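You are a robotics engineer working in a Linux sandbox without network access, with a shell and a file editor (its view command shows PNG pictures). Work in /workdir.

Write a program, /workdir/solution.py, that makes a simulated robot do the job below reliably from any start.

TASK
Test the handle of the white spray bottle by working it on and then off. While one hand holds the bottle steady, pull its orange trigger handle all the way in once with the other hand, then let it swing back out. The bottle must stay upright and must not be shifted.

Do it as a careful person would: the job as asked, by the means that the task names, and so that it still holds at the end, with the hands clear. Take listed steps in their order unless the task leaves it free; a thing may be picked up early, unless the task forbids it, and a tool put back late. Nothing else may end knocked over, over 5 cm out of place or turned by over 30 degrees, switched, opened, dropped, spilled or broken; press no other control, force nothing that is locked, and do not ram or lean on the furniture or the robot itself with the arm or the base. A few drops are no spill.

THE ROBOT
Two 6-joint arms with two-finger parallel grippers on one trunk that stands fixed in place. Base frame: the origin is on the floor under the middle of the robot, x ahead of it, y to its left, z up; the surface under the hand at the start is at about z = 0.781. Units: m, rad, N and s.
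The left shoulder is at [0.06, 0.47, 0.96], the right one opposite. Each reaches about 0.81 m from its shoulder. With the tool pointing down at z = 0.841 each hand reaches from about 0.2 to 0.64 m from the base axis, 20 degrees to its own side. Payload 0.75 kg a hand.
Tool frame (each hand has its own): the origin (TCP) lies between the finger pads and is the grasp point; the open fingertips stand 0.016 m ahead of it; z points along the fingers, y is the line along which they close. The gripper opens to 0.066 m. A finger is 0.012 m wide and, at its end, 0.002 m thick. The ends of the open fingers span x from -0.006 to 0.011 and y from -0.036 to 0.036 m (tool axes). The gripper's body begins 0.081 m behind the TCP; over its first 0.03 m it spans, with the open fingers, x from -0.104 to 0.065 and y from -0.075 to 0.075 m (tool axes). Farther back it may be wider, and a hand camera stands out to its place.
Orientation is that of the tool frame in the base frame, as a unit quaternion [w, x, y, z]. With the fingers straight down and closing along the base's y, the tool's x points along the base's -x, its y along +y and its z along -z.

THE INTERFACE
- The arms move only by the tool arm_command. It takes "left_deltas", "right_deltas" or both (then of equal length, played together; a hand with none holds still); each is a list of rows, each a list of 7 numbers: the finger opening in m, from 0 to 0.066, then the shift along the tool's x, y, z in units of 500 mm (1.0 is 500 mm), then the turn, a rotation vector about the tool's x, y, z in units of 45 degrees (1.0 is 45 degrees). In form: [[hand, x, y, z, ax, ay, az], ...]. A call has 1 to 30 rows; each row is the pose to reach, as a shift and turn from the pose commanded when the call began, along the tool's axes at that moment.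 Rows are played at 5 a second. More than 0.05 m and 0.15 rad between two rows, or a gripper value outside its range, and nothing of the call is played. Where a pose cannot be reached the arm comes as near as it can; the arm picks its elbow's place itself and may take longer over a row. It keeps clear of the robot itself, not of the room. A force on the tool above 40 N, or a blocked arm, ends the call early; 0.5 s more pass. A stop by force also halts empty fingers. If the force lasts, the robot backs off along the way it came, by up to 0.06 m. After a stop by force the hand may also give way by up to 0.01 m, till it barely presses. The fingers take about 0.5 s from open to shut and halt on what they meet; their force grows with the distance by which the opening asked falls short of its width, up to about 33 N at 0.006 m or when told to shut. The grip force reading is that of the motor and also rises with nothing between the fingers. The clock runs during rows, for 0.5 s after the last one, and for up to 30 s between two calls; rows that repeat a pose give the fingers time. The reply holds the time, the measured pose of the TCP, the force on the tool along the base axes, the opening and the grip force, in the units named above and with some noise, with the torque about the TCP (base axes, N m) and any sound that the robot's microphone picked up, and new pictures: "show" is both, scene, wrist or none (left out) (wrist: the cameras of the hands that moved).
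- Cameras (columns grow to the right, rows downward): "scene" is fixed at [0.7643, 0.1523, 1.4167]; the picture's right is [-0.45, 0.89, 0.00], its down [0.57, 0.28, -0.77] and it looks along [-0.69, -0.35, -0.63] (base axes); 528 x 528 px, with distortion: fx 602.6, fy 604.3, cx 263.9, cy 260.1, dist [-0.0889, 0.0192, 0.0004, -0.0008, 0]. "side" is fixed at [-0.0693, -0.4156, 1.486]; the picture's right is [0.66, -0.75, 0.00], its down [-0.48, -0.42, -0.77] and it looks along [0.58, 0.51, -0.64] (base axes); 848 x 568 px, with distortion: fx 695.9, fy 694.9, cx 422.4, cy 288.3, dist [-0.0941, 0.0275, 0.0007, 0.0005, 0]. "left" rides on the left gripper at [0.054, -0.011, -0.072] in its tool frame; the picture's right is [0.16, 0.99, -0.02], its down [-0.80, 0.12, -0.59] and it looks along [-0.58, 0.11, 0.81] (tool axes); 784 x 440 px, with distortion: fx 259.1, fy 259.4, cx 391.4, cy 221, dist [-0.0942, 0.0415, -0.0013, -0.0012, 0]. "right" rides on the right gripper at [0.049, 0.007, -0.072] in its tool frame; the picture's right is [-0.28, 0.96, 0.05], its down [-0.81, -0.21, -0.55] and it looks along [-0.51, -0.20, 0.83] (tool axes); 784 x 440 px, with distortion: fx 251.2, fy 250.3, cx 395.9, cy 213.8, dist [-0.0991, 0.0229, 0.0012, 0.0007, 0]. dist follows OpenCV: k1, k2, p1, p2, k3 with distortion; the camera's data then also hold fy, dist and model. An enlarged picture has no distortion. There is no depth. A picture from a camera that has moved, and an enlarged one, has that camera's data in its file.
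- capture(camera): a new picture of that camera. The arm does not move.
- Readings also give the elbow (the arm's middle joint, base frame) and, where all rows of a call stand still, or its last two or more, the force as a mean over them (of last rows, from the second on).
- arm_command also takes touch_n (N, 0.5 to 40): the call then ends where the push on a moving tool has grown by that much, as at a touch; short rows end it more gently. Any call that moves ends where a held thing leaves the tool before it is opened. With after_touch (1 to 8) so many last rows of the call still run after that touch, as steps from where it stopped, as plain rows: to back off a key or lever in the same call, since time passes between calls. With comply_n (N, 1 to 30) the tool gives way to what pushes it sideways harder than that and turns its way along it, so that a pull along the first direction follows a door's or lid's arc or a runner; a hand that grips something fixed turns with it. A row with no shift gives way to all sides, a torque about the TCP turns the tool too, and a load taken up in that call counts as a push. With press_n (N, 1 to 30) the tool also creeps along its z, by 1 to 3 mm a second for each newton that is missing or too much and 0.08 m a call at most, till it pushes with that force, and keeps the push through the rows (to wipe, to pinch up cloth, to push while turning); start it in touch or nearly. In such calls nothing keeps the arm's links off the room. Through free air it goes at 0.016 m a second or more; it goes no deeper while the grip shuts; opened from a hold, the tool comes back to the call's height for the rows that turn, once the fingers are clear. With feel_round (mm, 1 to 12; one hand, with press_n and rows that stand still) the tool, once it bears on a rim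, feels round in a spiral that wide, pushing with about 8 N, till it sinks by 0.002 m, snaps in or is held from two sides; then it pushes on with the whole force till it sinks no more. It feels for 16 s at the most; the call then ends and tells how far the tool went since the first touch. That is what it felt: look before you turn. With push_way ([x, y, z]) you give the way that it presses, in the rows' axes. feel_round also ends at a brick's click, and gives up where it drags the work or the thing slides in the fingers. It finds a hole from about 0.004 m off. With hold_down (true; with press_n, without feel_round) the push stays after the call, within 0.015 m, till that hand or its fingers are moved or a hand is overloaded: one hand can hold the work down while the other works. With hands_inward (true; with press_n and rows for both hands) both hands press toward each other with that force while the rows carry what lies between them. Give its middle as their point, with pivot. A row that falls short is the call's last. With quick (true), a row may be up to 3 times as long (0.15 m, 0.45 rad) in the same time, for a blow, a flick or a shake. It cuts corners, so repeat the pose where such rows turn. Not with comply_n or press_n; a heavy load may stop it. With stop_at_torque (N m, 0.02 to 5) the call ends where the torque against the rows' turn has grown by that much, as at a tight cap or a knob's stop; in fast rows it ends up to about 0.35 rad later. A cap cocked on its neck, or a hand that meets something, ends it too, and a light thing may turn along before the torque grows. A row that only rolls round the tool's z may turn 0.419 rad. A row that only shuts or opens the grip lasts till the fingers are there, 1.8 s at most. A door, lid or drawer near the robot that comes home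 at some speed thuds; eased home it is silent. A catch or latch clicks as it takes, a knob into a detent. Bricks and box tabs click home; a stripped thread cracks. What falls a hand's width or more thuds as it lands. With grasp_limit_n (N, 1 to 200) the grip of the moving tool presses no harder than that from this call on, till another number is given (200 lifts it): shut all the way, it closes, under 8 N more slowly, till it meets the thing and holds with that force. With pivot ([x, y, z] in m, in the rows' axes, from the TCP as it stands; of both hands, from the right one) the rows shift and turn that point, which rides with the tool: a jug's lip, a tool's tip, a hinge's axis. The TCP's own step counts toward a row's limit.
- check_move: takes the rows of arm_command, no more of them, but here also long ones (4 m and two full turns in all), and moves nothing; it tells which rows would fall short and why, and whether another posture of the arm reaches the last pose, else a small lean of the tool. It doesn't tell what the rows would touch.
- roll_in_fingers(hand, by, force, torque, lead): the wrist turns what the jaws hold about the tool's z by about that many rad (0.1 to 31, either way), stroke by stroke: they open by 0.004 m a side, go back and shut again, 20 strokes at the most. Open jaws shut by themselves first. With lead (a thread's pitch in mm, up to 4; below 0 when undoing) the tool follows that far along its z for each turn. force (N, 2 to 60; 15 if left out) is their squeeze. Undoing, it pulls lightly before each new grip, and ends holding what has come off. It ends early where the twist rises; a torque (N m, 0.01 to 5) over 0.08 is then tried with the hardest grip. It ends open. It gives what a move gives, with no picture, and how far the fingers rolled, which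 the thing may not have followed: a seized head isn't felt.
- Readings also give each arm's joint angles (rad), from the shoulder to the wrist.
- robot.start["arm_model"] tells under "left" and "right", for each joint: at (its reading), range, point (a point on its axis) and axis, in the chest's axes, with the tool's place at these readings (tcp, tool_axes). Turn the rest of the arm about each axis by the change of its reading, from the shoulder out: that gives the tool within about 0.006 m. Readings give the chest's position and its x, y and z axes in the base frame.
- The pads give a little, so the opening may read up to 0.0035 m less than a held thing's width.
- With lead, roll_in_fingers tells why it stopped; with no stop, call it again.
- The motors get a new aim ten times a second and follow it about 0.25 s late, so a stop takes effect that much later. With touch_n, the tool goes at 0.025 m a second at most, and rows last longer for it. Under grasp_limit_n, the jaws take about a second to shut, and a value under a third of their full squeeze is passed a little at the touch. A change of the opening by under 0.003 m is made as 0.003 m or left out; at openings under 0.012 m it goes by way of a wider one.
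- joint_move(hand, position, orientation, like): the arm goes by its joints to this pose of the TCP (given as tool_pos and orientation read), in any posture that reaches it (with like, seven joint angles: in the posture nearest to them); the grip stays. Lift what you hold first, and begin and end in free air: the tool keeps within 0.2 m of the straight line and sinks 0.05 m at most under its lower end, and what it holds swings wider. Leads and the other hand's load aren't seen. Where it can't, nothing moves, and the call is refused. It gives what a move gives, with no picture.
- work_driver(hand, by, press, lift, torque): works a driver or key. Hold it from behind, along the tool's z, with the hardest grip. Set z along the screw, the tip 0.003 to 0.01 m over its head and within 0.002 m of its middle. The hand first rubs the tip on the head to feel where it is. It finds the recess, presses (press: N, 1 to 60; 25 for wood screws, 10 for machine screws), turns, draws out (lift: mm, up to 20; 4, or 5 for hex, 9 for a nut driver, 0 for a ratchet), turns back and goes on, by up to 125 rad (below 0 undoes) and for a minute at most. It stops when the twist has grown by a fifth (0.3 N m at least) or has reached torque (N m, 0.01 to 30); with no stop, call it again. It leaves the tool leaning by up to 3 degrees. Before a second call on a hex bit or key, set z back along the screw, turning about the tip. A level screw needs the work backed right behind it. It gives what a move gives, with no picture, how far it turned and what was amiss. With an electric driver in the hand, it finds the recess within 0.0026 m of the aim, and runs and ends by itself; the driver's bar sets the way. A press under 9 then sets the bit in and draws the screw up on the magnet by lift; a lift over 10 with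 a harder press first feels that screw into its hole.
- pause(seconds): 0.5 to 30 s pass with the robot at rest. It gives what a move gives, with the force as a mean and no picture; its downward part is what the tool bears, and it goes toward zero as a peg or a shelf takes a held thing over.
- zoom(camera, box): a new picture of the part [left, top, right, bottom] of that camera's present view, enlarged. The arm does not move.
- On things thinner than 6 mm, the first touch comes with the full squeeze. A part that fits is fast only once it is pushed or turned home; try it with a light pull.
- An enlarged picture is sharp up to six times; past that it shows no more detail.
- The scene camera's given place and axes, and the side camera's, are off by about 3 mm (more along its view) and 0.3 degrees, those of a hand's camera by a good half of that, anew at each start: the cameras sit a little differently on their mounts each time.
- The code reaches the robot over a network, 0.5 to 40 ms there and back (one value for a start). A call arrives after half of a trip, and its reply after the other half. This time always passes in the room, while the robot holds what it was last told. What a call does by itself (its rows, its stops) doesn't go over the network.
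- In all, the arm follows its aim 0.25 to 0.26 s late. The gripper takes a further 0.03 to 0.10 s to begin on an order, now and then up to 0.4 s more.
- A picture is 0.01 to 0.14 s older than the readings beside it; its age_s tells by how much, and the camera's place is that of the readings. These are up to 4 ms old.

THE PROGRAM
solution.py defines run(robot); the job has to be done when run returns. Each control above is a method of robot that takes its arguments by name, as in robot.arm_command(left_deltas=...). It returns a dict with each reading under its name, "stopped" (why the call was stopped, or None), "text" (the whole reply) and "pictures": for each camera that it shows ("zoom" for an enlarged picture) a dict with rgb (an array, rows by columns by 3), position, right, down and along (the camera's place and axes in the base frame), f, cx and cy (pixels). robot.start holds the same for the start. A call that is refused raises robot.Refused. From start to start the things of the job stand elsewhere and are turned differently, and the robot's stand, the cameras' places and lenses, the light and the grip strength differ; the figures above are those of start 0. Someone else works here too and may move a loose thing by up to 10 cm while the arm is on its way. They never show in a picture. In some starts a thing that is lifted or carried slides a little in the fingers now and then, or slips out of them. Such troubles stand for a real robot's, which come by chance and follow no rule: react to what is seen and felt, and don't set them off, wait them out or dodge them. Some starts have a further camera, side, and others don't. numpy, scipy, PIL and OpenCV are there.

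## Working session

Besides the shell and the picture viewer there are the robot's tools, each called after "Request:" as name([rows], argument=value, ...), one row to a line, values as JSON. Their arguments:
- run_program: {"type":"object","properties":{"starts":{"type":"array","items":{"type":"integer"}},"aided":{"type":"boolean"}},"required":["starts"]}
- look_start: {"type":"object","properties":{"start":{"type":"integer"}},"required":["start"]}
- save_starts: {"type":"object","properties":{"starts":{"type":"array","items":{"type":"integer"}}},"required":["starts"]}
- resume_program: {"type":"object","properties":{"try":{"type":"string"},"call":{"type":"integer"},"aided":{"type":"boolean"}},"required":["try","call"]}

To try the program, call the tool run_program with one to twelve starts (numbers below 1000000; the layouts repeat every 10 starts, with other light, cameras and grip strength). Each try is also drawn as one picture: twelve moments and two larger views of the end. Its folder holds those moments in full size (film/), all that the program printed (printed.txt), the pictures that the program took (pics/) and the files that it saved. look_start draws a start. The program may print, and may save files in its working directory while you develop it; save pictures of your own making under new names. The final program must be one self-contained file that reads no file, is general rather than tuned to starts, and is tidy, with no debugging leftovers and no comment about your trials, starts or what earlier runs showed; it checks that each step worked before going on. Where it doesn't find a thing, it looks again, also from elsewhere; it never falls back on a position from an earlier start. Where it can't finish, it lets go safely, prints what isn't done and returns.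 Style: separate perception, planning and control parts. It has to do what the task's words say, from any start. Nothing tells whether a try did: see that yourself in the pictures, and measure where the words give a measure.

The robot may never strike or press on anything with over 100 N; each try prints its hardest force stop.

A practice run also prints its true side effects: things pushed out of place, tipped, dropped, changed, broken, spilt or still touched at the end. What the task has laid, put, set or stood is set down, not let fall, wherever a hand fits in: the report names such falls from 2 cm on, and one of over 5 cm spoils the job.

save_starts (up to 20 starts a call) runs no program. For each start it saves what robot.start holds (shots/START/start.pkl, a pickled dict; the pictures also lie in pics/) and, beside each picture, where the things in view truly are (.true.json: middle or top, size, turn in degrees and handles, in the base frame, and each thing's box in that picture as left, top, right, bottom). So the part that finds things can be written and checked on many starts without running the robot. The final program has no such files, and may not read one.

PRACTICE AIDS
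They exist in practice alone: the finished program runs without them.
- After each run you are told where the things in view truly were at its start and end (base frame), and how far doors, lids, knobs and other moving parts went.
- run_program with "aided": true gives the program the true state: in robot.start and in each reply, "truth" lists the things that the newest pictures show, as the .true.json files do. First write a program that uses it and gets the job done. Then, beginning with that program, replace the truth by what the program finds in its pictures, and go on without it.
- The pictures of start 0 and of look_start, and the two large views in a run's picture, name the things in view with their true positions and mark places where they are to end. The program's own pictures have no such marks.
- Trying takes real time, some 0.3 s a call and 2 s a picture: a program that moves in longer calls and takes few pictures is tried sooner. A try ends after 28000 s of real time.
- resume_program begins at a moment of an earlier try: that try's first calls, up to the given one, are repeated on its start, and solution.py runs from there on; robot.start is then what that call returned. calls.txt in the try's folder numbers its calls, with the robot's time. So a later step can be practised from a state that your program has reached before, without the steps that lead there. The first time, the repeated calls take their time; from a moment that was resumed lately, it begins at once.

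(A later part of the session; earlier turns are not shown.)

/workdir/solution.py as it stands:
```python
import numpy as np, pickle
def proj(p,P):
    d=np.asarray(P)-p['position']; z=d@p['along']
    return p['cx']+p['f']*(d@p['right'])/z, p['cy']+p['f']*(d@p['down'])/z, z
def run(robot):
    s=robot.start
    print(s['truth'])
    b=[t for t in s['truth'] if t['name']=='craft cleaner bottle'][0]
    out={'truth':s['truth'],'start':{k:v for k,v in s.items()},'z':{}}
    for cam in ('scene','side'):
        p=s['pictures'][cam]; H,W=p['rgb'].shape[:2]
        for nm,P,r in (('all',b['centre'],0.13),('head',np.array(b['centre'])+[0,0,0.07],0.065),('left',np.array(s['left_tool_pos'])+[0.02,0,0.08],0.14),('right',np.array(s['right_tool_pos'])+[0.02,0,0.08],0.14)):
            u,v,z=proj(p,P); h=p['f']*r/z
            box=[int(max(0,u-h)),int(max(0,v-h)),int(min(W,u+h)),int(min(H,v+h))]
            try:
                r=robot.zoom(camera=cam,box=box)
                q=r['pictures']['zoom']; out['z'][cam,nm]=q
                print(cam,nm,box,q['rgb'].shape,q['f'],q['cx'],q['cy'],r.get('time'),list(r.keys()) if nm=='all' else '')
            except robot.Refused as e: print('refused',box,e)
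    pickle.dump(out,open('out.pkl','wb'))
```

View /workdir/pics/m.png

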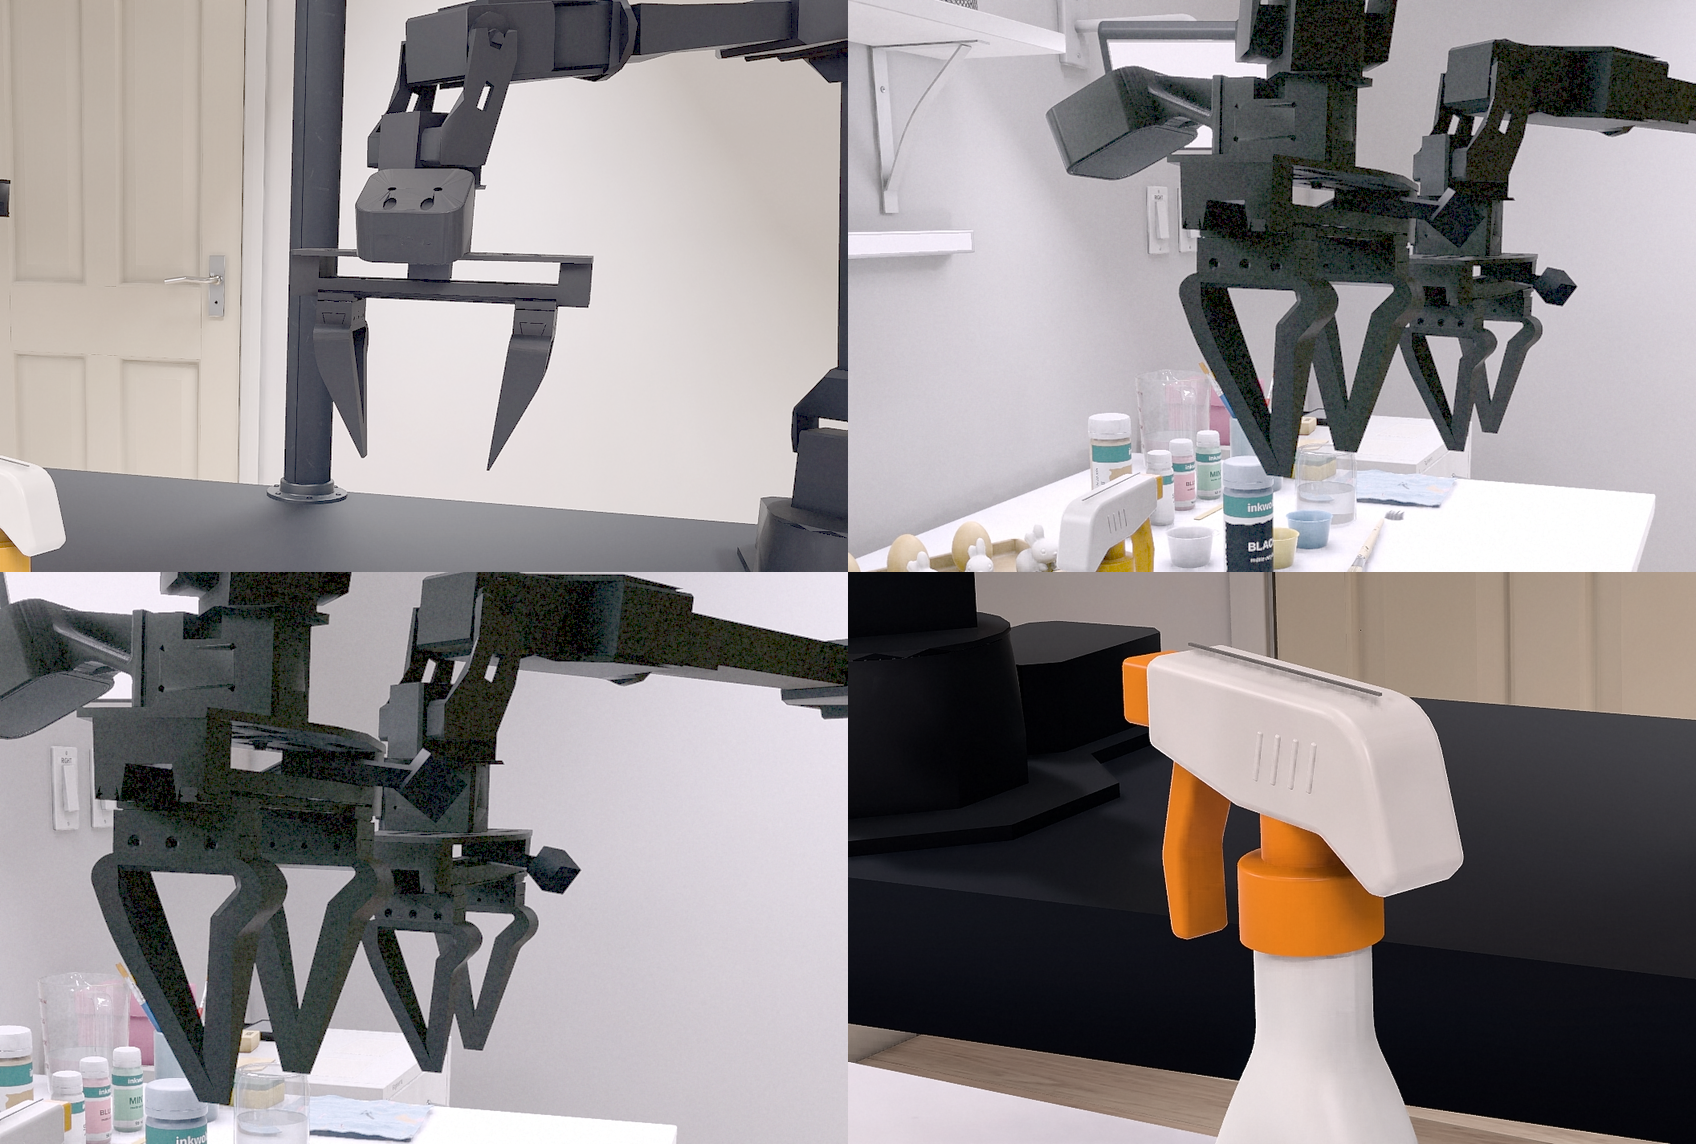

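```bash
cd /workdir; cat > v.py <<'E'
import pickle,cv2,numpy as np
def rect(i,cam,nm,xr,zr,s,yoff=0):
    o=pickle.load(open(f'runs/002_start{i}/out.pkl','rb'))
    b=o['truth'][0]; p=o['z'][cam,nm]
    a=np.radians(b['yaw']+180); n=np.array([np.cos(a),np.sin(a),0]); m=np.array([-n[1],n[0],0])
    O=np.array([*b['centre'][:2],b['foot_top_z'][0]])
    X,Z=np.meshgrid(np.arange(xr[0]*s,xr[1]*s)/s,np.arange(zr[1]*s,zr[0]*s,-1)/s)
    P=O+X[...,None]*1e-3*n+Z[...,None]*np.array([0,0,1e-3])+yoff*m-p['position']
    z=P@p['along'];u=p['cx']+p['f']*(P@p['right'])/z;v=p['cy']+p['f']*(P@p['down'])/z
    im=cv2.remap(p['rgb'],u.astype('f'),v.astype('f'),cv2.INTER_CUBIC)
    d=p['position']-O-[0,0,.18];print(i,cam,d@n,d@m,d[2],{k:v for k,v in p.items() if k not in('rgb','right','down','along')})
    ov=im.copy()
    for x in range(xr[0],xr[1],10):
        cv2.line(ov,(int((x-xr[0])*s),0),(int((x-xr[0])*s),2000),(0,0,255),1);cv2.putText(im,str(x),(int((x-xr[0])*s),12),0,.4,(255,0,0))
    for x in range(zr[0],zr[1],10):
        cv2.line(ov,(0,int((zr[1]-x)*s)),(2000,int((zr[1]-x)*s)),(0,0,255),1);cv2.putText(im,str(x),(0,int((zr[1]-x)*s)),0,.4,(255,0,0))
    return cv2.addWeighted(im,.7,ov,.3,0)
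A=np.hstack([rect(9,'scene','head',(-60,60),(120,240),8),rect(9,'scene','all',(-60,60),(0,240),4),rect(1,'side','all',(-60,60),(0,240),4)])
cv2.imwrite('pics/m.png',A[...,::-1])
E
python3 v.py
```

```text
9 scene 0.2750122201581735 0.4823489180703864 0.16360000000000002 {'position': array([ 0.8492, -0.4344,  1.1246]), 'f': 2274.6, 'cx': -140.1, 'cy': 105.5, 'age_s': 0.042}
9 scene 0.2750122201581735 0.4823489180703864 0.16360000000000002 {'position': array([ 0.8492, -0.4344,  1.1246]), 'f': 1161.0, 'cx': 59.9, 'cy': 56.1, 'age_s': 0.079}
1 side 0.37965202563350947 -0.39769192779383017 0.2727999999999999 {'position': array([0.8822, 0.3813, 1.2268]), 'f': 1362.7, 'cx': 607.5, 'cy': 47.2, 'age_s': 0.044}
```

View /workdir/pics/m.png

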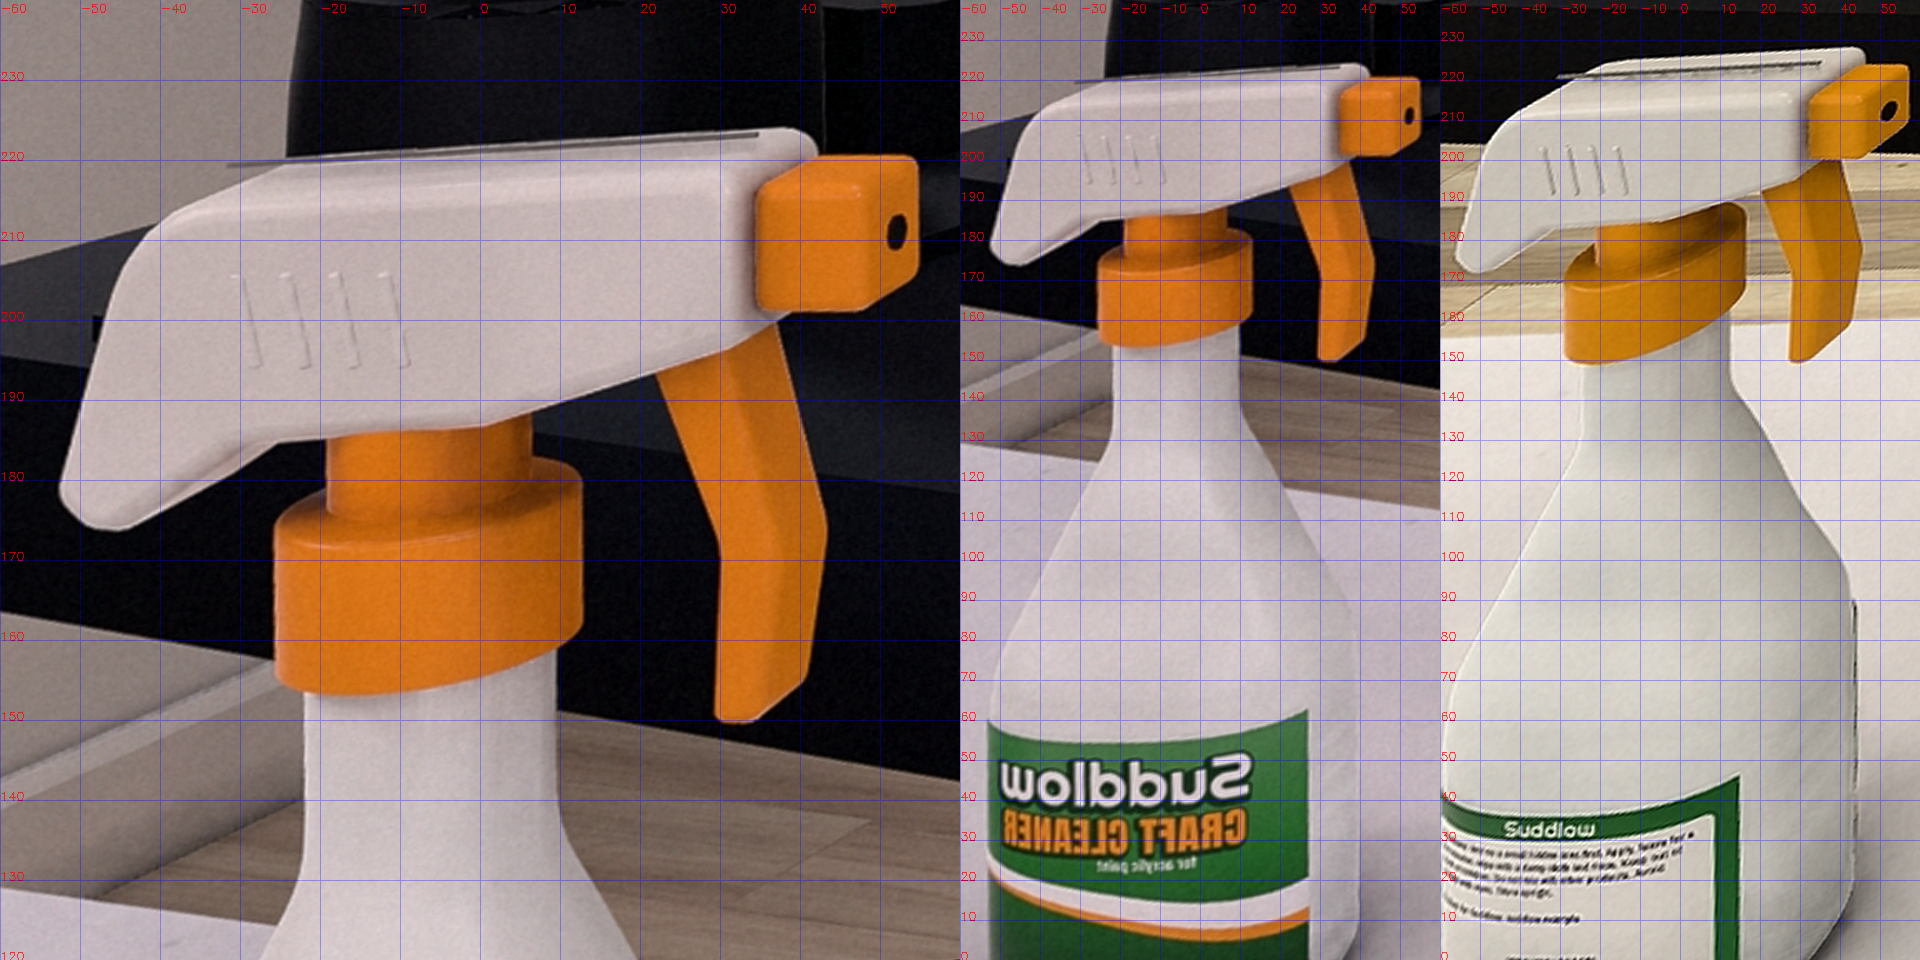

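```bash
mkdir -p /workdir/dev; cd /workdir; cat > dev/kin.py <<'E'
import numpy as np
from scipy.spatial.transform import Rotation

UP = np.array([0.0, 0.0, 1.0])


def rot(vector):
    return Rotation.from_rotvec(vector).as_matrix()


def rotvec(matrix):
    return Rotation.from_matrix(matrix).as_rotvec()


def pose(rotation=np.eye(3), position=(0, 0, 0)):
    out = np.eye(4)
    out[:3, :3], out[:3, 3] = rotation, position
    return out


def carry(frame, points):
    return np.asarray(points) @ frame[:3, :3].T + frame[:3, 3]


def wrap(angle):
    return (angle + np.pi) % (2 * np.pi) - np.pi


def tool_axes(heading, pitch, roll=0.0):
    level = np.array([[0.0, 0, 1], [0, 1, 0], [-1, 0, 0]])
    return Rotation.from_euler("ZYX", [heading, pitch, roll]).as_matrix() @ level


class Kinematics:
    def __init__(self, start, side):
        model = start["arm_model"][side]
        chest = pose(np.array(start["chest axes"]).T, start["chest position"])
        self.at = np.array(model["at"])
        self.low, self.high = np.array(model["range"]).T
        self.point = carry(chest, model["point"])
        self.axis = np.array(model["axis"]) @ chest[:3, :3].T
        self.tool = chest @ pose(np.array(model["tool_axes"]).T, model["tcp"])
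        self.wrist = carry(np.linalg.inv(self.tool), self.point[5])

    def links(self, joints):
        frames, frame = [], np.eye(4)
        for turn, point in zip(rot(self.axis * (joints - self.at)[:, None]), self.point):
            frame = frame @ pose(turn, point - turn @ point)
            frames.append(frame)
        return frames

    def forward(self, joints):
        return self.links(joints)[-1] @ self.tool

    def inverse(self, target):
        wrist = carry(target, self.wrist)
        shoulder, elbow, centre = self.point[[1, 3, 5]]
        upper, fore = np.linalg.norm(elbow - shoulder), np.linalg.norm(centre - elbow)

        def triangle(tip):
            span = tip - shoulder
            reach = np.linalg.norm(span)
            lift = np.arcsin(span[2] / reach) + np.arccos((upper**2 + reach**2 - fore**2) / (2 * upper * reach))
            bend = np.arccos((upper**2 + fore**2 - reach**2) / (2 * upper * fore))
            return np.array([np.arctan2(span[1], span[0]), lift, bend])

        if not 0.08 < np.linalg.norm(wrist - shoulder) < upper + fore - 0.004:
            return None
        joints = self.at.copy()
        joints[[0, 1, 3]] += (triangle(wrist) - triangle(centre)) * [self.axis[0, 2], -1, -1]
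        rest = self.links(joints)[3][:3, :3].T @ target[:3, :3] @ self.tool[:3, :3].T
        straighten = rot(-self.axis[5] * self.at[5])
        basis = np.column_stack([self.axis[4], self.axis[5], np.cross(self.axis[4], self.axis[5])])
        roll, pitch, spin = Rotation.from_matrix(basis.T @ rest @ straighten.T @ basis).as_euler("XYX")
        sense = np.sign(self.axis[4] @ straighten @ self.axis[6])
        options = []
        for a, b, c in ((roll, pitch, spin), (roll + np.pi, -pitch, spin + np.pi)):
            option = np.r_[joints[:4], wrap(self.at[4] + a), b, wrap(self.at[6] + sense * c)]
            if np.all(option >= self.low) and np.all(option <= self.high):
                options.append(option)
        return min(options, key=lambda q: abs(q[4]) + abs(q[6]), default=None)
E
cat > dev/t1.py <<'E'
import pickle,sys; sys.path.insert(0,'dev')
from kin import *
np.set_printoptions(precision=2,suppress=True,linewidth=150)
s=pickle.load(open('shots/0/start.pkl','rb'))
for side,sg in(('left',-1),('right',1)):
    k=Kinematics(s,side)
    q=s[side+'_orientation'];print(np.abs(Rotation.from_quat(q,scalar_first=True).as_matrix()-k.tool[:3,:3]).max(),k.wrist)
    for x in (0.36,0.55):
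      for h in (0,45,90):
        for so in (0,0.1):
          T=pose(tool_axes(sg*np.radians(h),np.radians(15)),[x,0,0.865 if sg<0 else 0.935])@pose(position=[0,0,-so])
          q=k.inverse(T); print(side,x,h,so,q,None if q is None else round(np.abs(k.forward(q)-T).max(),4))
E
python3 dev/t1.py
```

```text
0.0009997960069357643 [-0.  -0.  -0.2]
left 0.36 0 0 [ 1.35  0.83  0.    1.49  1.62 -1.23 -0.87] 0.0001
left 0.36 0 0.1 [ 1.55  0.74  0.    1.56  1.75 -1.38 -0.87] 0.0001
left 0.36 45 0 [ 1.11  0.6   0.    2.01  0.45 -0.81 -0.23] 0.0001
left 0.36 45 0.1 [ 1.23  0.37  0.    2.37  0.53 -0.95 -0.21] 0.0001
left 0.36 90 0 [ 0.75  0.66  0.    1.85 -1.08 -0.93  0.57] 0.0001
left 0.36 90 0.1 [ 0.54  0.48  0.    2.1  -1.24 -1.07  0.54] 0.0001
left 0.55 0 0 [ 1.01  1.05  0.    1.    1.56 -0.96 -1.16] 0.0002
left 0.55 0 0.1 [ 1.17  0.85  0.    1.33  1.57 -1.09 -1.02] 0.0001
left 0.55 45 0 [ 0.76  0.84  0.    1.47 -0.06 -0.47  0.05] 0.0001
left 0.55 45 0.1 [ 0.75  0.56  0.    1.94 -0.06 -0.67  0.03] 0.0001
left 0.55 90 0 [ 0.51  1.08  0.    0.94 -1.6  -1.    1.2 ] 0.0001
left 0.55 90 0.1 [ 0.35  0.88  0.    1.26 -1.61 -1.14  1.06] 0.0001
0.0009844506997185084 [-0.  -0.  -0.2]
right 0.36 0 0 [ 1.35  0.68  0.    1.49  1.67 -1.24 -1.02] 0.0003
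right 0.36 0 0.1 [ 1.55  0.6   0.    1.55  1.78 -1.41 -1.02] 0.0003
right 0.36 45 0 [ 1.11  0.41  0.    2.01  0.55 -0.65 -0.36] 0.0001
right 0.36 45 0.1 [ 1.23  0.13  0.    2.35  0.66 -0.74 -0.4 ] 0.0001
right 0.36 90 0 [ 0.75  0.49  0.    1.85 -1.2  -0.86  0.76] 0.0001
right 0.36 90 0.1 [ 0.54  0.29  0.    2.09 -1.35 -1.01  0.77] 0.0001
right 0.55 0 0 [ 1.01  0.92  0.    1.01  1.64 -0.96 -1.31] 0.0003
right 0.55 0 0.1 [ 1.17  0.72  0.    1.31  1.64 -1.1  -1.18] 0.0003
right 0.55 45 0 [ 0.76  0.69  0.    1.47 -0.09 -0.33  0.07] 0.0001
right 0.55 45 0.1 [ 0.75  0.39  0.    1.93 -0.08 -0.48  0.06] 0.0001
right 0.55 90 0 [ 0.51  0.96  0.    0.95 -1.68 -1.01  1.34] 0.0001
right 0.55 90 0.1 [ 0.35  0.76  0.    1.24 -1.68 -1.15  1.21] 0.0001
```

```bash
cd /workdir; cat > dev/ex1.py <<'E'

import pickle
np.set_printoptions(precision=1,suppress=True,linewidth=150)
def rd(r,side): return pose(Rotation.from_quat(r[side+'_orientation'],scalar_first=True).as_matrix(),r[side+'_tool_pos'])
def run(robot):
    s=robot.start; log=open('log.txt','w'); data=[]
    b=[t for t in s['truth'] if t['name']=='craft cleaner bottle'][0]
    psi=wrap(np.radians(b['yaw']+180)); n=np.array([np.cos(psi),np.sin(psi),0])
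    O=np.array([*b['centre'][:2],b['foot_top_z'][0]])-0.007*n
    h=psi if abs(psi)<=np.pi/2 else wrap(psi+np.pi)
    holder,puller=('left','right') if h<0 else ('right','left')
    p=h+np.pi/2 if h<0 else h-np.pi/2
    K={a:Kinematics(s,a) for a in('left','right')}
    G={holder:pose(tool_axes(h,np.radians(15)),O+[0,0,0.085]),puller:pose(tool_axes(p,np.radians(10)),O+0.014*n+[0,0,0.157])}
    cmd={}
    def rep(tag,r,a):
        T=rd(r,a);E=np.linalg.inv(cmd[a])@T
        print(tag,a,r['time'],r['stopped'],'err',E[:3,3]*1e3,np.degrees(rotvec(E[:3,:3])),'F',r[a+'_ft_force'],r[a+'_joint angles'],file=log,flush=True)
    def jm(a,T):
        q=K[a].inverse(T)
        r=robot.joint_move(hand=a,position=T[:3,3].tolist(),orientation=Rotation.from_matrix(T[:3,:3]).as_quat(scalar_first=True).tolist(),like=q.tolist())
        cmd[a]=T;rep('jm',r,a);return r
    def mv(a,d,k=1,show=None,tag='mv'):
        rows=[[0.066,*(np.array(d)*(i+1)/k/0.5),0,0,0] for i in range(k)]
        r=robot.arm_command(**{a+'_deltas':rows+rows[-1:]},**({'show':show} if show else {}))
        cmd[a]=cmd[a]@pose(position=d);rep(tag+str(np.array(d)*1e3),r,a)
        if show: data.append((a,a==holder,r))
        return r
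    for a in K:
        T=rd(s,a);T[2,3]=1.15;T[0,3]=0.3;T[1,3]=np.sign(T[1,3])*0.25;r=jm(a,T)
    print(r['text'],file=log)
    for a in K:
        S=G[a].copy();d=S[:3,2]*[1,1,0];S[:3,3]-=0.14*d/np.linalg.norm(d)
        T=S.copy();T[2,3]=1.12;jm(a,T);mv(a,[0,0,0],show='wrist');jm(a,S@pose(position=[-0.02,0,0]))
        mv(a,[0,0,0],show='wrist')
    for d in ([0,.002,0],)*4+([0,-.002,0],)*4+([-.002,0,0],)*5+([.002,0,0],)*5+([0,0,-.002],)*4: mv(puller,d)
    mv(holder,[0,0,0.03],3,'wrist');mv(holder,[0,0,0.02],3,'wrist')
    mv(puller,[0,0,0.05],3,'wrist');r=mv(puller,[0,0,0.04],3,'both')
    print(r['text'],file=log)
    print(robot.check_move(**{puller+'_deltas':[[0.066,0,0,0.06/0.5,0,0,0]],holder+'_deltas':[[0.066,0,0,0.09/0.5,0,0,0]]}),file=log,flush=True)
    pickle.dump((b,data),open('out.pkl','wb'))
E
cat dev/kin.py dev/ex1.py > solution.py
```

```text
(no output)
```

Request:
run_program(starts=[5,6], aided=true)

```text
start 5: the program ran to its end; ended at 43 s after 37 calls; force stops 0; side effects: none; picture: runs/003_start5/film.png
truly, at the start (base frame, m): craft cleaner bottle middle [0.47, 0.009, 0.897], turned -13.0 degrees; craft cleaner bottle trigger middle [0.44, 0.016, 0.965], turned to -0.0 degrees (shut 0.0, open 20.0); large paint bottle cap middle [0.643, -0.328, 0.923], turned -107.0 degrees; bunny figurine middle [0.635, -0.102, 0.814], turned 95.0 degrees; large paint bottle middle [0.643, -0.328, 0.856], turned -107.0 degrees
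truly, at the end (base frame, m): craft cleaner bottle middle [0.47, 0.009, 0.897], turned -13.0 degrees; craft cleaner bottle trigger middle [0.44, 0.016, 0.965], turned to -0.0 degrees (shut 0.0, open 20.0); bunny figurine middle [0.635, -0.102, 0.814], turned 95.0 degrees; lower palette sheet middle [0.675, -0.136, 0.785], its own corners [[0.541, -0.012, 0.787], [0.579, -0.275, 0.785], [0.802, -0.255, 0.785], [0.769, 0.023, 0.791]], 100% lying open; upper palette sheet middle [0.68, -0.142, 0.786], its own corners [[0.541, -0.018, 0.787], [0.598, -0.297, 0.791], [0.81, -0.268, 0.79], [0.767, 0.021, 0.791]], 100% lying open; bunny figurine middle [0.7, -0.156, 0.814], turned 96.0 degrees; large paint bottle cap middle [0.643, -0.328, 0.923], turned -107.0 degrees; large paint bottle middle [0.643, -0.328, 0.856], turned -107.0 degrees; banding wheel plate middle [0.655, 0.272, 0.825], turned to 0.0 degrees (shut 0.0, open 360.0); banding wheel middle [0.655, 0.272, 0.801], turned -73.0 degrees; round wooden base middle [0.827, 0.135, 0.79], turned -88.0 degrees
truly, parts that move: craft cleaner bottle trigger turns from 0 (shut) to 20 (open) degrees: -0 at the start, -0 to -0 on the way, -0 at the end; banding wheel plate turns from 0 (shut) to 360 (open) degrees: 0 at the start, 0 to 0 on the way, 0 at the end

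start 6: the program ran to its end; ended at 42 s after 37 calls; force stops 0; side effects: none; picture: runs/003_start6/film.png
truly, at the start (base frame, m): craft cleaner bottle middle [0.366, -0.041, 0.885], turned 128.0 degrees; craft cleaner bottle trigger middle [0.385, -0.065, 0.953], turned to -0.0 degrees (shut 0.0, open 20.0); banding wheel plate middle [0.622, 0.204, 0.813], turned to 0.0 degrees (shut 0.0, open 360.0); banding wheel middle [0.622, 0.204, 0.79], turned -142.0 degrees; bunny figurine middle [0.605, -0.172, 0.803], turned 93.0 degrees; large paint bottle cap middle [0.602, -0.397, 0.912], turned -110.0 degrees; large paint bottle middle [0.602, -0.397, 0.844], turned -110.0 degrees; lower palette sheet middle [0.643, -0.207, 0.773], its own corners [[0.515, -0.077, 0.775], [0.54, -0.341, 0.773], [0.764, -0.333, 0.773], [0.745, -0.053, 0.779]], 100% lying open; upper palette sheet middle [0.647, -0.214, 0.774], its own corners [[0.515, -0.083, 0.775], [0.558, -0.365, 0.779], [0.771, -0.346, 0.778], [0.743, -0.055, 0.779]], 100% lying open; bunny figurine middle [0.667, -0.228, 0.803], turned 94.0 degrees
truly, at the end (base frame, m): craft cleaner bottle middle [0.366, -0.041, 0.885], turned 128.0 degrees; craft cleaner bottle trigger middle [0.385, -0.065, 0.953], turned to -0.0 degrees (shut 0.0, open 20.0); bunny figurine middle [0.605, -0.172, 0.803], turned 93.0 degrees; banding wheel plate middle [0.622, 0.204, 0.813], turned to 0.0 degrees (shut 0.0, open 360.0); banding wheel middle [0.622, 0.204, 0.79], turned -142.0 degrees; lower palette sheet middle [0.643, -0.207, 0.773], its own corners [[0.515, -0.077, 0.775], [0.54, -0.341, 0.773], [0.764, -0.333, 0.773], [0.745, -0.053, 0.779]], 100% lying open; upper palette sheet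 middle [0.647, -0.214, 0.774], its own corners [[0.515, -0.083, 0.775], [0.558, -0.365, 0.779], [0.771, -0.346, 0.778], [0.743, -0.055, 0.779]], 100% lying open; bunny figurine middle [0.667, -0.228, 0.803], turned 94.0 degrees; large paint bottle cap middle [0.602, -0.397, 0.912], turned -110.0 degrees; large paint bottle middle [0.602, -0.397, 0.844], turned -110.0 degrees
truly, parts that move: craft cleaner bottle trigger turns from 0 (shut) to 20 (open) degrees: -0 at the start, -0 to -0 on the way, -0 at the end; banding wheel plate turns from 0 (shut) to 360 (open) degrees: 0 at the start, 0 to 0 on the way, 0 at the end
```

```bash
cd /workdir; grep -v "^left_\|^right_\|^chest" runs/003_start5/log.txt | sed 's/\] \[[-0-9., ]*\]$/]/' | cut -c1-400; grep "^jm" runs/003_start6/log.txt; tail -1 runs/003_start6/log.txt | cut -c1-300; cat > v.py <<'E'
import pickle,cv2,numpy as np
rows=[]
D=[pickle.load(open(f'runs/003_start{i}/out.pkl','rb'))[1] for i in (5,6)]
for k in (1,5,7):
    rows.append(np.hstack([d[k][2]['pictures'][d[k][0]]['rgb'] for d in D]))
cv2.imwrite('pics/m.png',np.vstack(rows)[...,::-1])
E
python3 v.py
```

```text
jm left 1.1 None err [-4.  -6.2  9.3] [-0.7  1.   0.1] F [10.1, -9.6, 7.3]
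jm right 2.1 None err [-3.2  4.  14. ] [1.5 1.6 0.2] F [-1.3, -1.0, -9.6]
time: 2.1
jm left 4.5 None err [2.5 2.  1.6] [-0.5  0.6  0. ] F [0.5, -2.5, 6.2]
mv[0. 0. 0.] left 5.4 None err [2.7 1.6 1.6] [-0.3  0.6  0.1] F [-0.7, -1.6, 5.6]
jm left 9.2 None err [ 3.3 -2.3 -0.2] [0.5 0.6 0. ] F [0.0, -2.5, 3.5]
mv[0. 0. 0.] left 10.2 None err [ 4.1 -0.8 -0. ] [0.3 0.5 0.1] F [-0.4, -0.7, 4.2]
jm right 14.0 None err [ 1.1 -0.8  0.8] [ 0.1  0.2 -0.2] F [1.1, 1.7, 6.4]
mv[0. 0. 0.] right 14.9 None err [ 1.3 -0.7  0.8] [ 0.1  0.2 -0.2] F [1.5, 2.7, 4.8]
jm right 16.1 None err [ 1.6 -1.1  0.1] [ 0.2  0.6 -0.2] F [4.4, 2.4, 5.2]
mv[0. 0. 0.] right 17.1 None err [ 2.3 -1.2  0. ] [ 0.1  0.6 -0.1] F [3.8, 2.8, 5.5]
mv[0. 2. 0.] right 18.0 None err [ 3.9 -1.6 -0.2] [0.1 0.7 0. ] F [4.1, 1.7, 5.4]
mv[0. 2. 0.] right 18.9 None err [ 5.2 -1.   0.7] [0.  0.6 0.2] F [5.1, 2.3, 2.8]
mv[0. 2. 0.] right 19.9 None err [ 7.2 -1.2  0.7] [-0.1  0.8  0.4] F [6.8, 1.8, 1.3]
mv[0. 2. 0.] right 20.8 None err [ 7.7 -1.3  1.4] [-0.   0.8  0.5] F [7.9, 2.8, 0.4]
mv[ 0. -2.  0.] right 21.8 None err [7.8 0.8 1.4] [-0.2  0.7  0.4] F [-0.6, 1.2, 0.6]
mv[ 0. -2.  0.] right 22.7 None err [8.7 2.4 0.4] [-0.1  1.   0.6] F [-5.3, -1.6, 0.6]
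mv[ 0. -2.  0.] right 23.6 None err [ 9.3  3.3 -0.5] [-0.1  1.   0.6] F [-11.4, -4.3, 2.5]
mv[ 0. -2.  0.] right 24.6 None err [ 7.9  3.6 -0.5] [-0.1  1.1  0.5] F [-12.7, -3.6, 2.9]
mv[-2.  0.  0.] right 25.5 None err [ 8.4  2.9 -0.2] [-0.1  1.   0.6] F [-10.8, -3.5, 1.4]
mv[-2.  0.  0.] right 26.5 None err [10.6  3.2 -0.3] [-0.3  1.1  0.7] F [-10.8, -3.8, -0.6]
mv[-2.  0.  0.] right 27.4 None err [13.5  3.3 -0.1] [-0.3  1.3  1.1] F [-8.3, -4.8, -1.3]
mv[-2.  0.  0.] right 28.4 None err [15.2  2.7 -0.4] [-0.2  1.3  1.2] F [-7.4, -4.6, -2.8]
mv[-2.  0.  0.] right 29.3 None err [17.   2.1  0.3] [-0.2  1.5  1.4] F [-5.4, -3.6, -4.4]
mv[2. 0. 0.] right 30.2 None err [15.1  2.1  0.3] [-0.2  1.5  1.4] F [-6.4, -4.4, -4.0]
mv[2. 0. 0.] right 31.2 None err [13.   2.2  0.2] [-0.2  1.4  1.1] F [-7.6, -3.5, -0.1]
mv[2. 0. 0.] right 32.1 None err [10.2  2.1  0.1] [-0.1  1.3  0.8] F [-8.6, -3.1, 2.3]
mv[2. 0. 0.] right 33.0 None err [7.3 2.  0.4] [-0.2  1.   0.4] F [-4.9, 0.2, 4.1]
mv[2. 0. 0.] right 34.0 None err [5.9 1.6 0.5] [-0.1  0.9  0.3] F [-5.0, -0.3, 4.9]
mv[ 0.  0. -2.] right 34.9 None err [5.6 0.8 1.9] [-0.   0.8  0.2] F [4.8, 3.6, 2.8]
mv[ 0.  0. -2.] right 35.9 None err [7.5 0.9 1.8] [-0.2  0.7  0.4] F [6.3, 4.7, 1.0]
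mv[ 0.  0. -2.] right 36.8 None err [7.9 0.4 2.9] [-0.1  0.8  0.4] F [5.5, 4.3, 1.7]
mv[ 0.  0. -2.] right 37.8 None err [10.   0.2  2.8] [-0.1  1.   0.6] F [7.8, 5.6, -1.4]
mv[ 0.  0. 30.] left 39.1 None err [ 7.3  3.3 -2. ] [-0.3  0.6  0.5] F [-5.1, 12.5, 5.6]
mv[ 0.  0. 20.] left 40.4 None err [ 6.6  2.8 -1.9] [-0.3  0.7  0.5] F [-6.1, 11.5, 5.3]
mv[ 0.  0. 50.] right 41.8 None err [ 8.8  2.8 -2.1] [-0.2  0.9  0.2] F [-12.0, -8.3, 3.5]
mv[ 0.  0. 40.] right 43.1 None err [ 9.   2.2 -1.5] [-0.2  1.   0.2] F [-11.4, -10.1, 3.2]
time: 43.1
right joints allow a turn about the tool's z of: [2.269, -3.665]
{'stopped': None, 'text': 'every row is in reach', 'every row is in reach': '', 'truth': [{'name': 'craft cleaner bottle', 'centre': [0.47, 0.009, 0.897], 'size': [0.099, 0.052, 0.225], 'yaw': -13.0, 'tilt': 0, 'foot_top_z': [0.784, 1.009]}, {'name': 'craft cleaner bottle trigger', 'centre': [0.44, 0.016, 0.965], 'handles': [[0.434, 0.018, 0.959]], 'moves': 'turns', 'axis': [-0.23, -0.97, 0.0], 'p
jm left 1.3 None err [-5.3 -5.6  9.2] [-0.8  0.9 -0.1] F [10.5, -11.3, 9.0] [0.744, -0.03, 0.0, 1.335, -0.002, 1.871, 0.745]
jm right 2.3 None err [-3.6  4.8 14. ] [ 1.5  1.7 -0.1] F [-1.0, 0.0, -8.4] [0.747, -0.03, 0.0, 1.351, 0.0, 1.873, 0.74]
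jm left 5.5 None err [10.9 -1.3  7.4] [0.1 1.6 0.1] F [8.5, -12.6, 2.5] [1.19, -0.244, 0.0, 2.157, 1.426, -0.274, -1.342]
jm left 8.4 None err [ 1.  -0.4  1.2] [-0.   0.4  0.3] F [1.3, -6.1, 6.9] [1.189, 0.4, 0.0, 2.414, 0.326, -0.988, -0.113]
jm right 12.9 None err [7.7 2.8 4.5] [-0.4  1.3 -0.7] F [5.4, 11.8, 0.7] [1.36, -0.374, 0.0, 2.32, 1.421, -0.684, -1.227]
jm right 15.3 None err [0.1 0.3 0.5] [ 0.3  0.4 -0.1] F [-0.1, 3.7, 6.9] [1.358, 0.099, 0.0, 2.573, 0.822, -1.044, -0.347]
{'stopped': None, 'text': 'every row is in reach', 'every row is in reach': '', 'truth': [{'name': 'craft cleaner bottle', 'centre': [0.366, -0.041, 0.885], 'size': [0.099, 0.052, 0.225], 'yaw': 128.0, 'tilt': 0, 'foot_top_z': [0.773, 0.997]}, {'name': 'craft cleaner bottle trigger', 'centre': [0.38
```

View /workdir/pics/m.png

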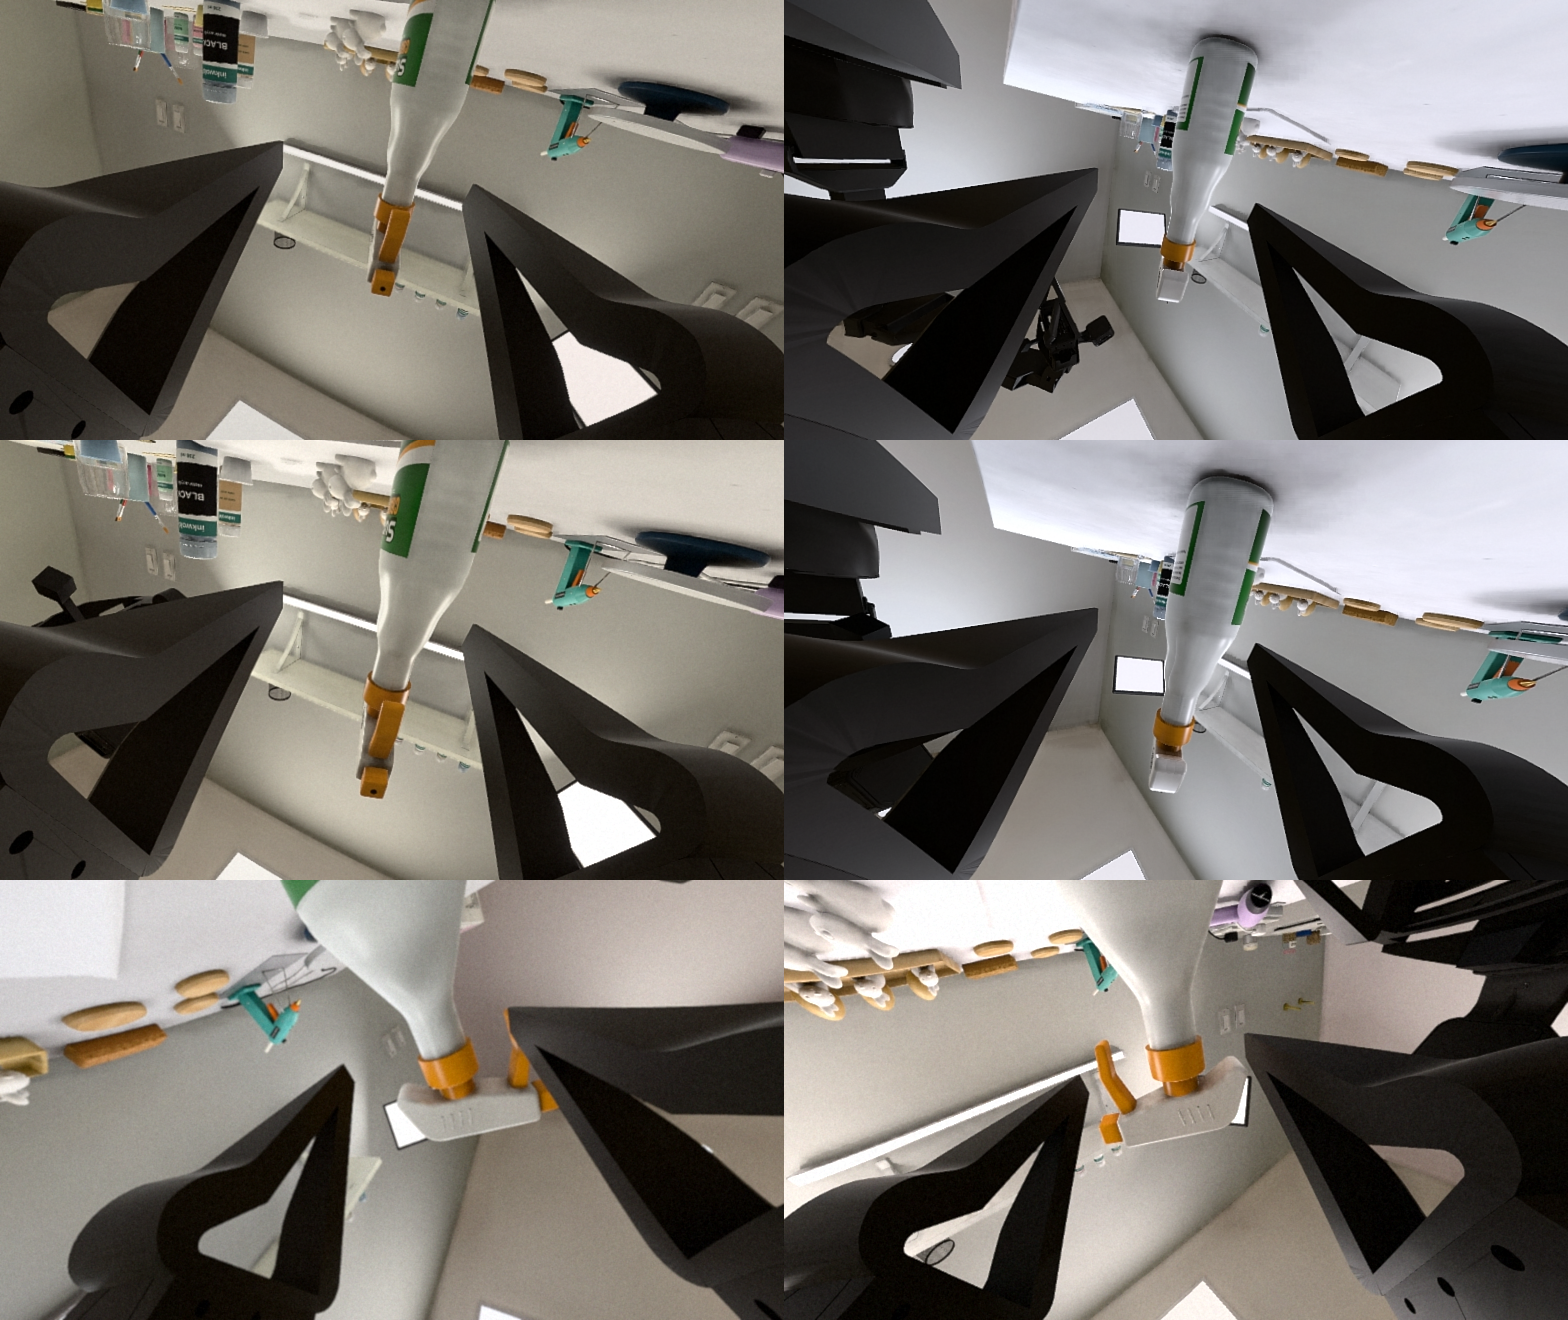

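View /workdir/runs/003_start5/film.png

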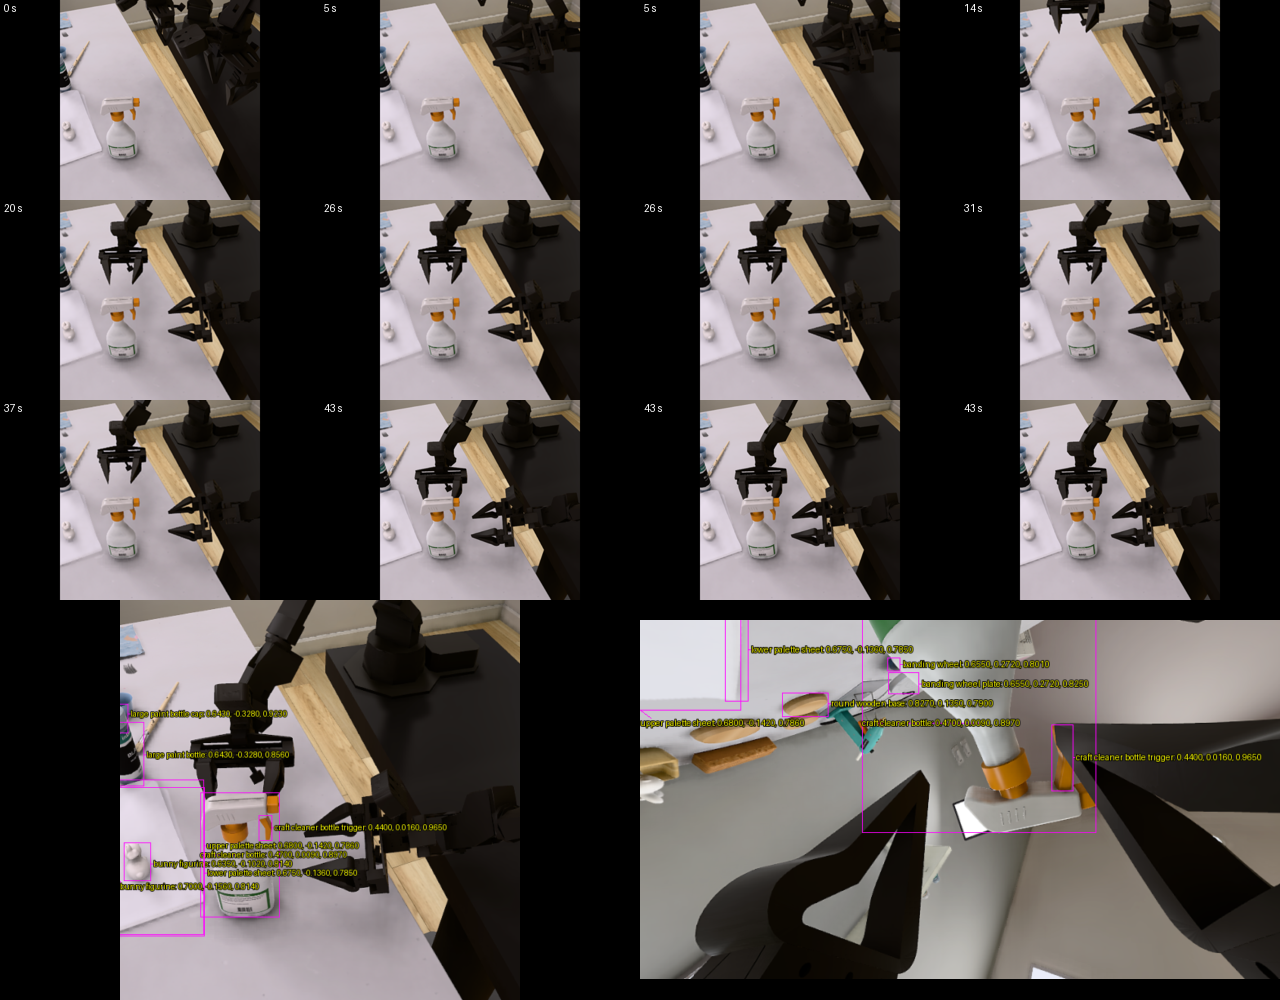

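```bash
cd /workdir; cat > dev/ex2.py <<'E'

import pickle
def rd(r,side): return pose(Rotation.from_quat(r[side+'_orientation'],scalar_first=True).as_matrix(),r[side+'_tool_pos'])
def run(robot):
    s=robot.start; data=[]; tr=[]
    b=[t for t in s['truth'] if t['name']=='craft cleaner bottle'][0]
    psi=wrap(np.radians(b['yaw']+180)); n=np.array([np.cos(psi),np.sin(psi),0])
    O=np.array([*b['centre'][:2],b['foot_top_z'][0]])-0.007*n
    h=psi if abs(psi)<=np.pi/2 else wrap(psi+np.pi)
    holder,puller=('left','right') if h<0 else ('right','left')
    p=h+np.pi/2 if h<0 else h-np.pi/2
    K={a:Kinematics(s,a) for a in('left','right')}
    G={holder:pose(tool_axes(h,np.radians(15)),O+[0,0,0.085]),puller:pose(tool_axes(p,np.radians(10)),O+0.014*n+[0,0,0.157])}
    cmd={}
    def jm(a,T):
        q=K[a].inverse(T)
        r=robot.joint_move(hand=a,position=T[:3,3].tolist(),orientation=Rotation.from_matrix(T[:3,:3]).as_quat(scalar_first=True).tolist(),like=q.tolist())
        cmd[a]=T;tr.append((a,'jm',T,{k:v for k,v in r.items() if k!='pictures'}));return r
    def mv(a,T,tag,k=1,show=None):
        D=np.linalg.inv(cmd[a])@T;d=np.r_[D[:3,3]/0.5,rotvec(D[:3,:3])/(np.pi/4)]
        rows=[[0.066,*(d*(i+1)/k)] for i in range(k)]
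        r=robot.arm_command(**{a+'_deltas':rows},**({'show':show} if show else {}))
        cmd[a]=T;tr.append((a,tag,T,{k:v for k,v in r.items() if k!='pictures'}))
        if show: data.append((a,a==holder,r,tag))
    for a in K:
        T=rd(s,a);T[2,3]=1.15;T[0,3]=0.3;T[1,3]=np.sign(T[1,3])*0.25;r=jm(a,T)
    for a in K:
        S=G[a].copy();d=S[:3,2]*[1,1,0];S[:3,3]-=0.14*d/np.linalg.norm(d)
        T=S.copy();T[2,3]=1.12;jm(a,T);jm(a,S@pose(position=[-0.03,0,0]))
        mv(a,cmd[a],'still',show='wrist')
    mv(holder,cmd[holder]@pose(position=[0,0,0.03]),'fw',3,'wrist')
    a=puller
    mv(a,cmd[a]@pose(position=[0,0,0.06]),'fw',3,'wrist')
    for i in range(2): mv(a,cmd[a],'wait',20)
    q=K[a].inverse(cmd[a])
    for j in (0,1,3,4,5,6):
        amp={0:0.004,1:0.005,3:0.008}.get(j,0.012)
        for i,m in enumerate((1,2,3,4,5,3,2,1,0,-1,-3,-5,-3,-1,0)):
            q2=q.copy();q2[j]+=amp*m;mv(a,K[a].forward(q2),f'j{j}',show='wrist' if abs(m)==5 else None)
    pickle.dump((b,data,tr,{k:v for k,v in s.items() if k!='pictures'}),open('out.pkl','wb'))
E
cat dev/kin.py dev/ex2.py > solution.py
```

```text
(no output)
```

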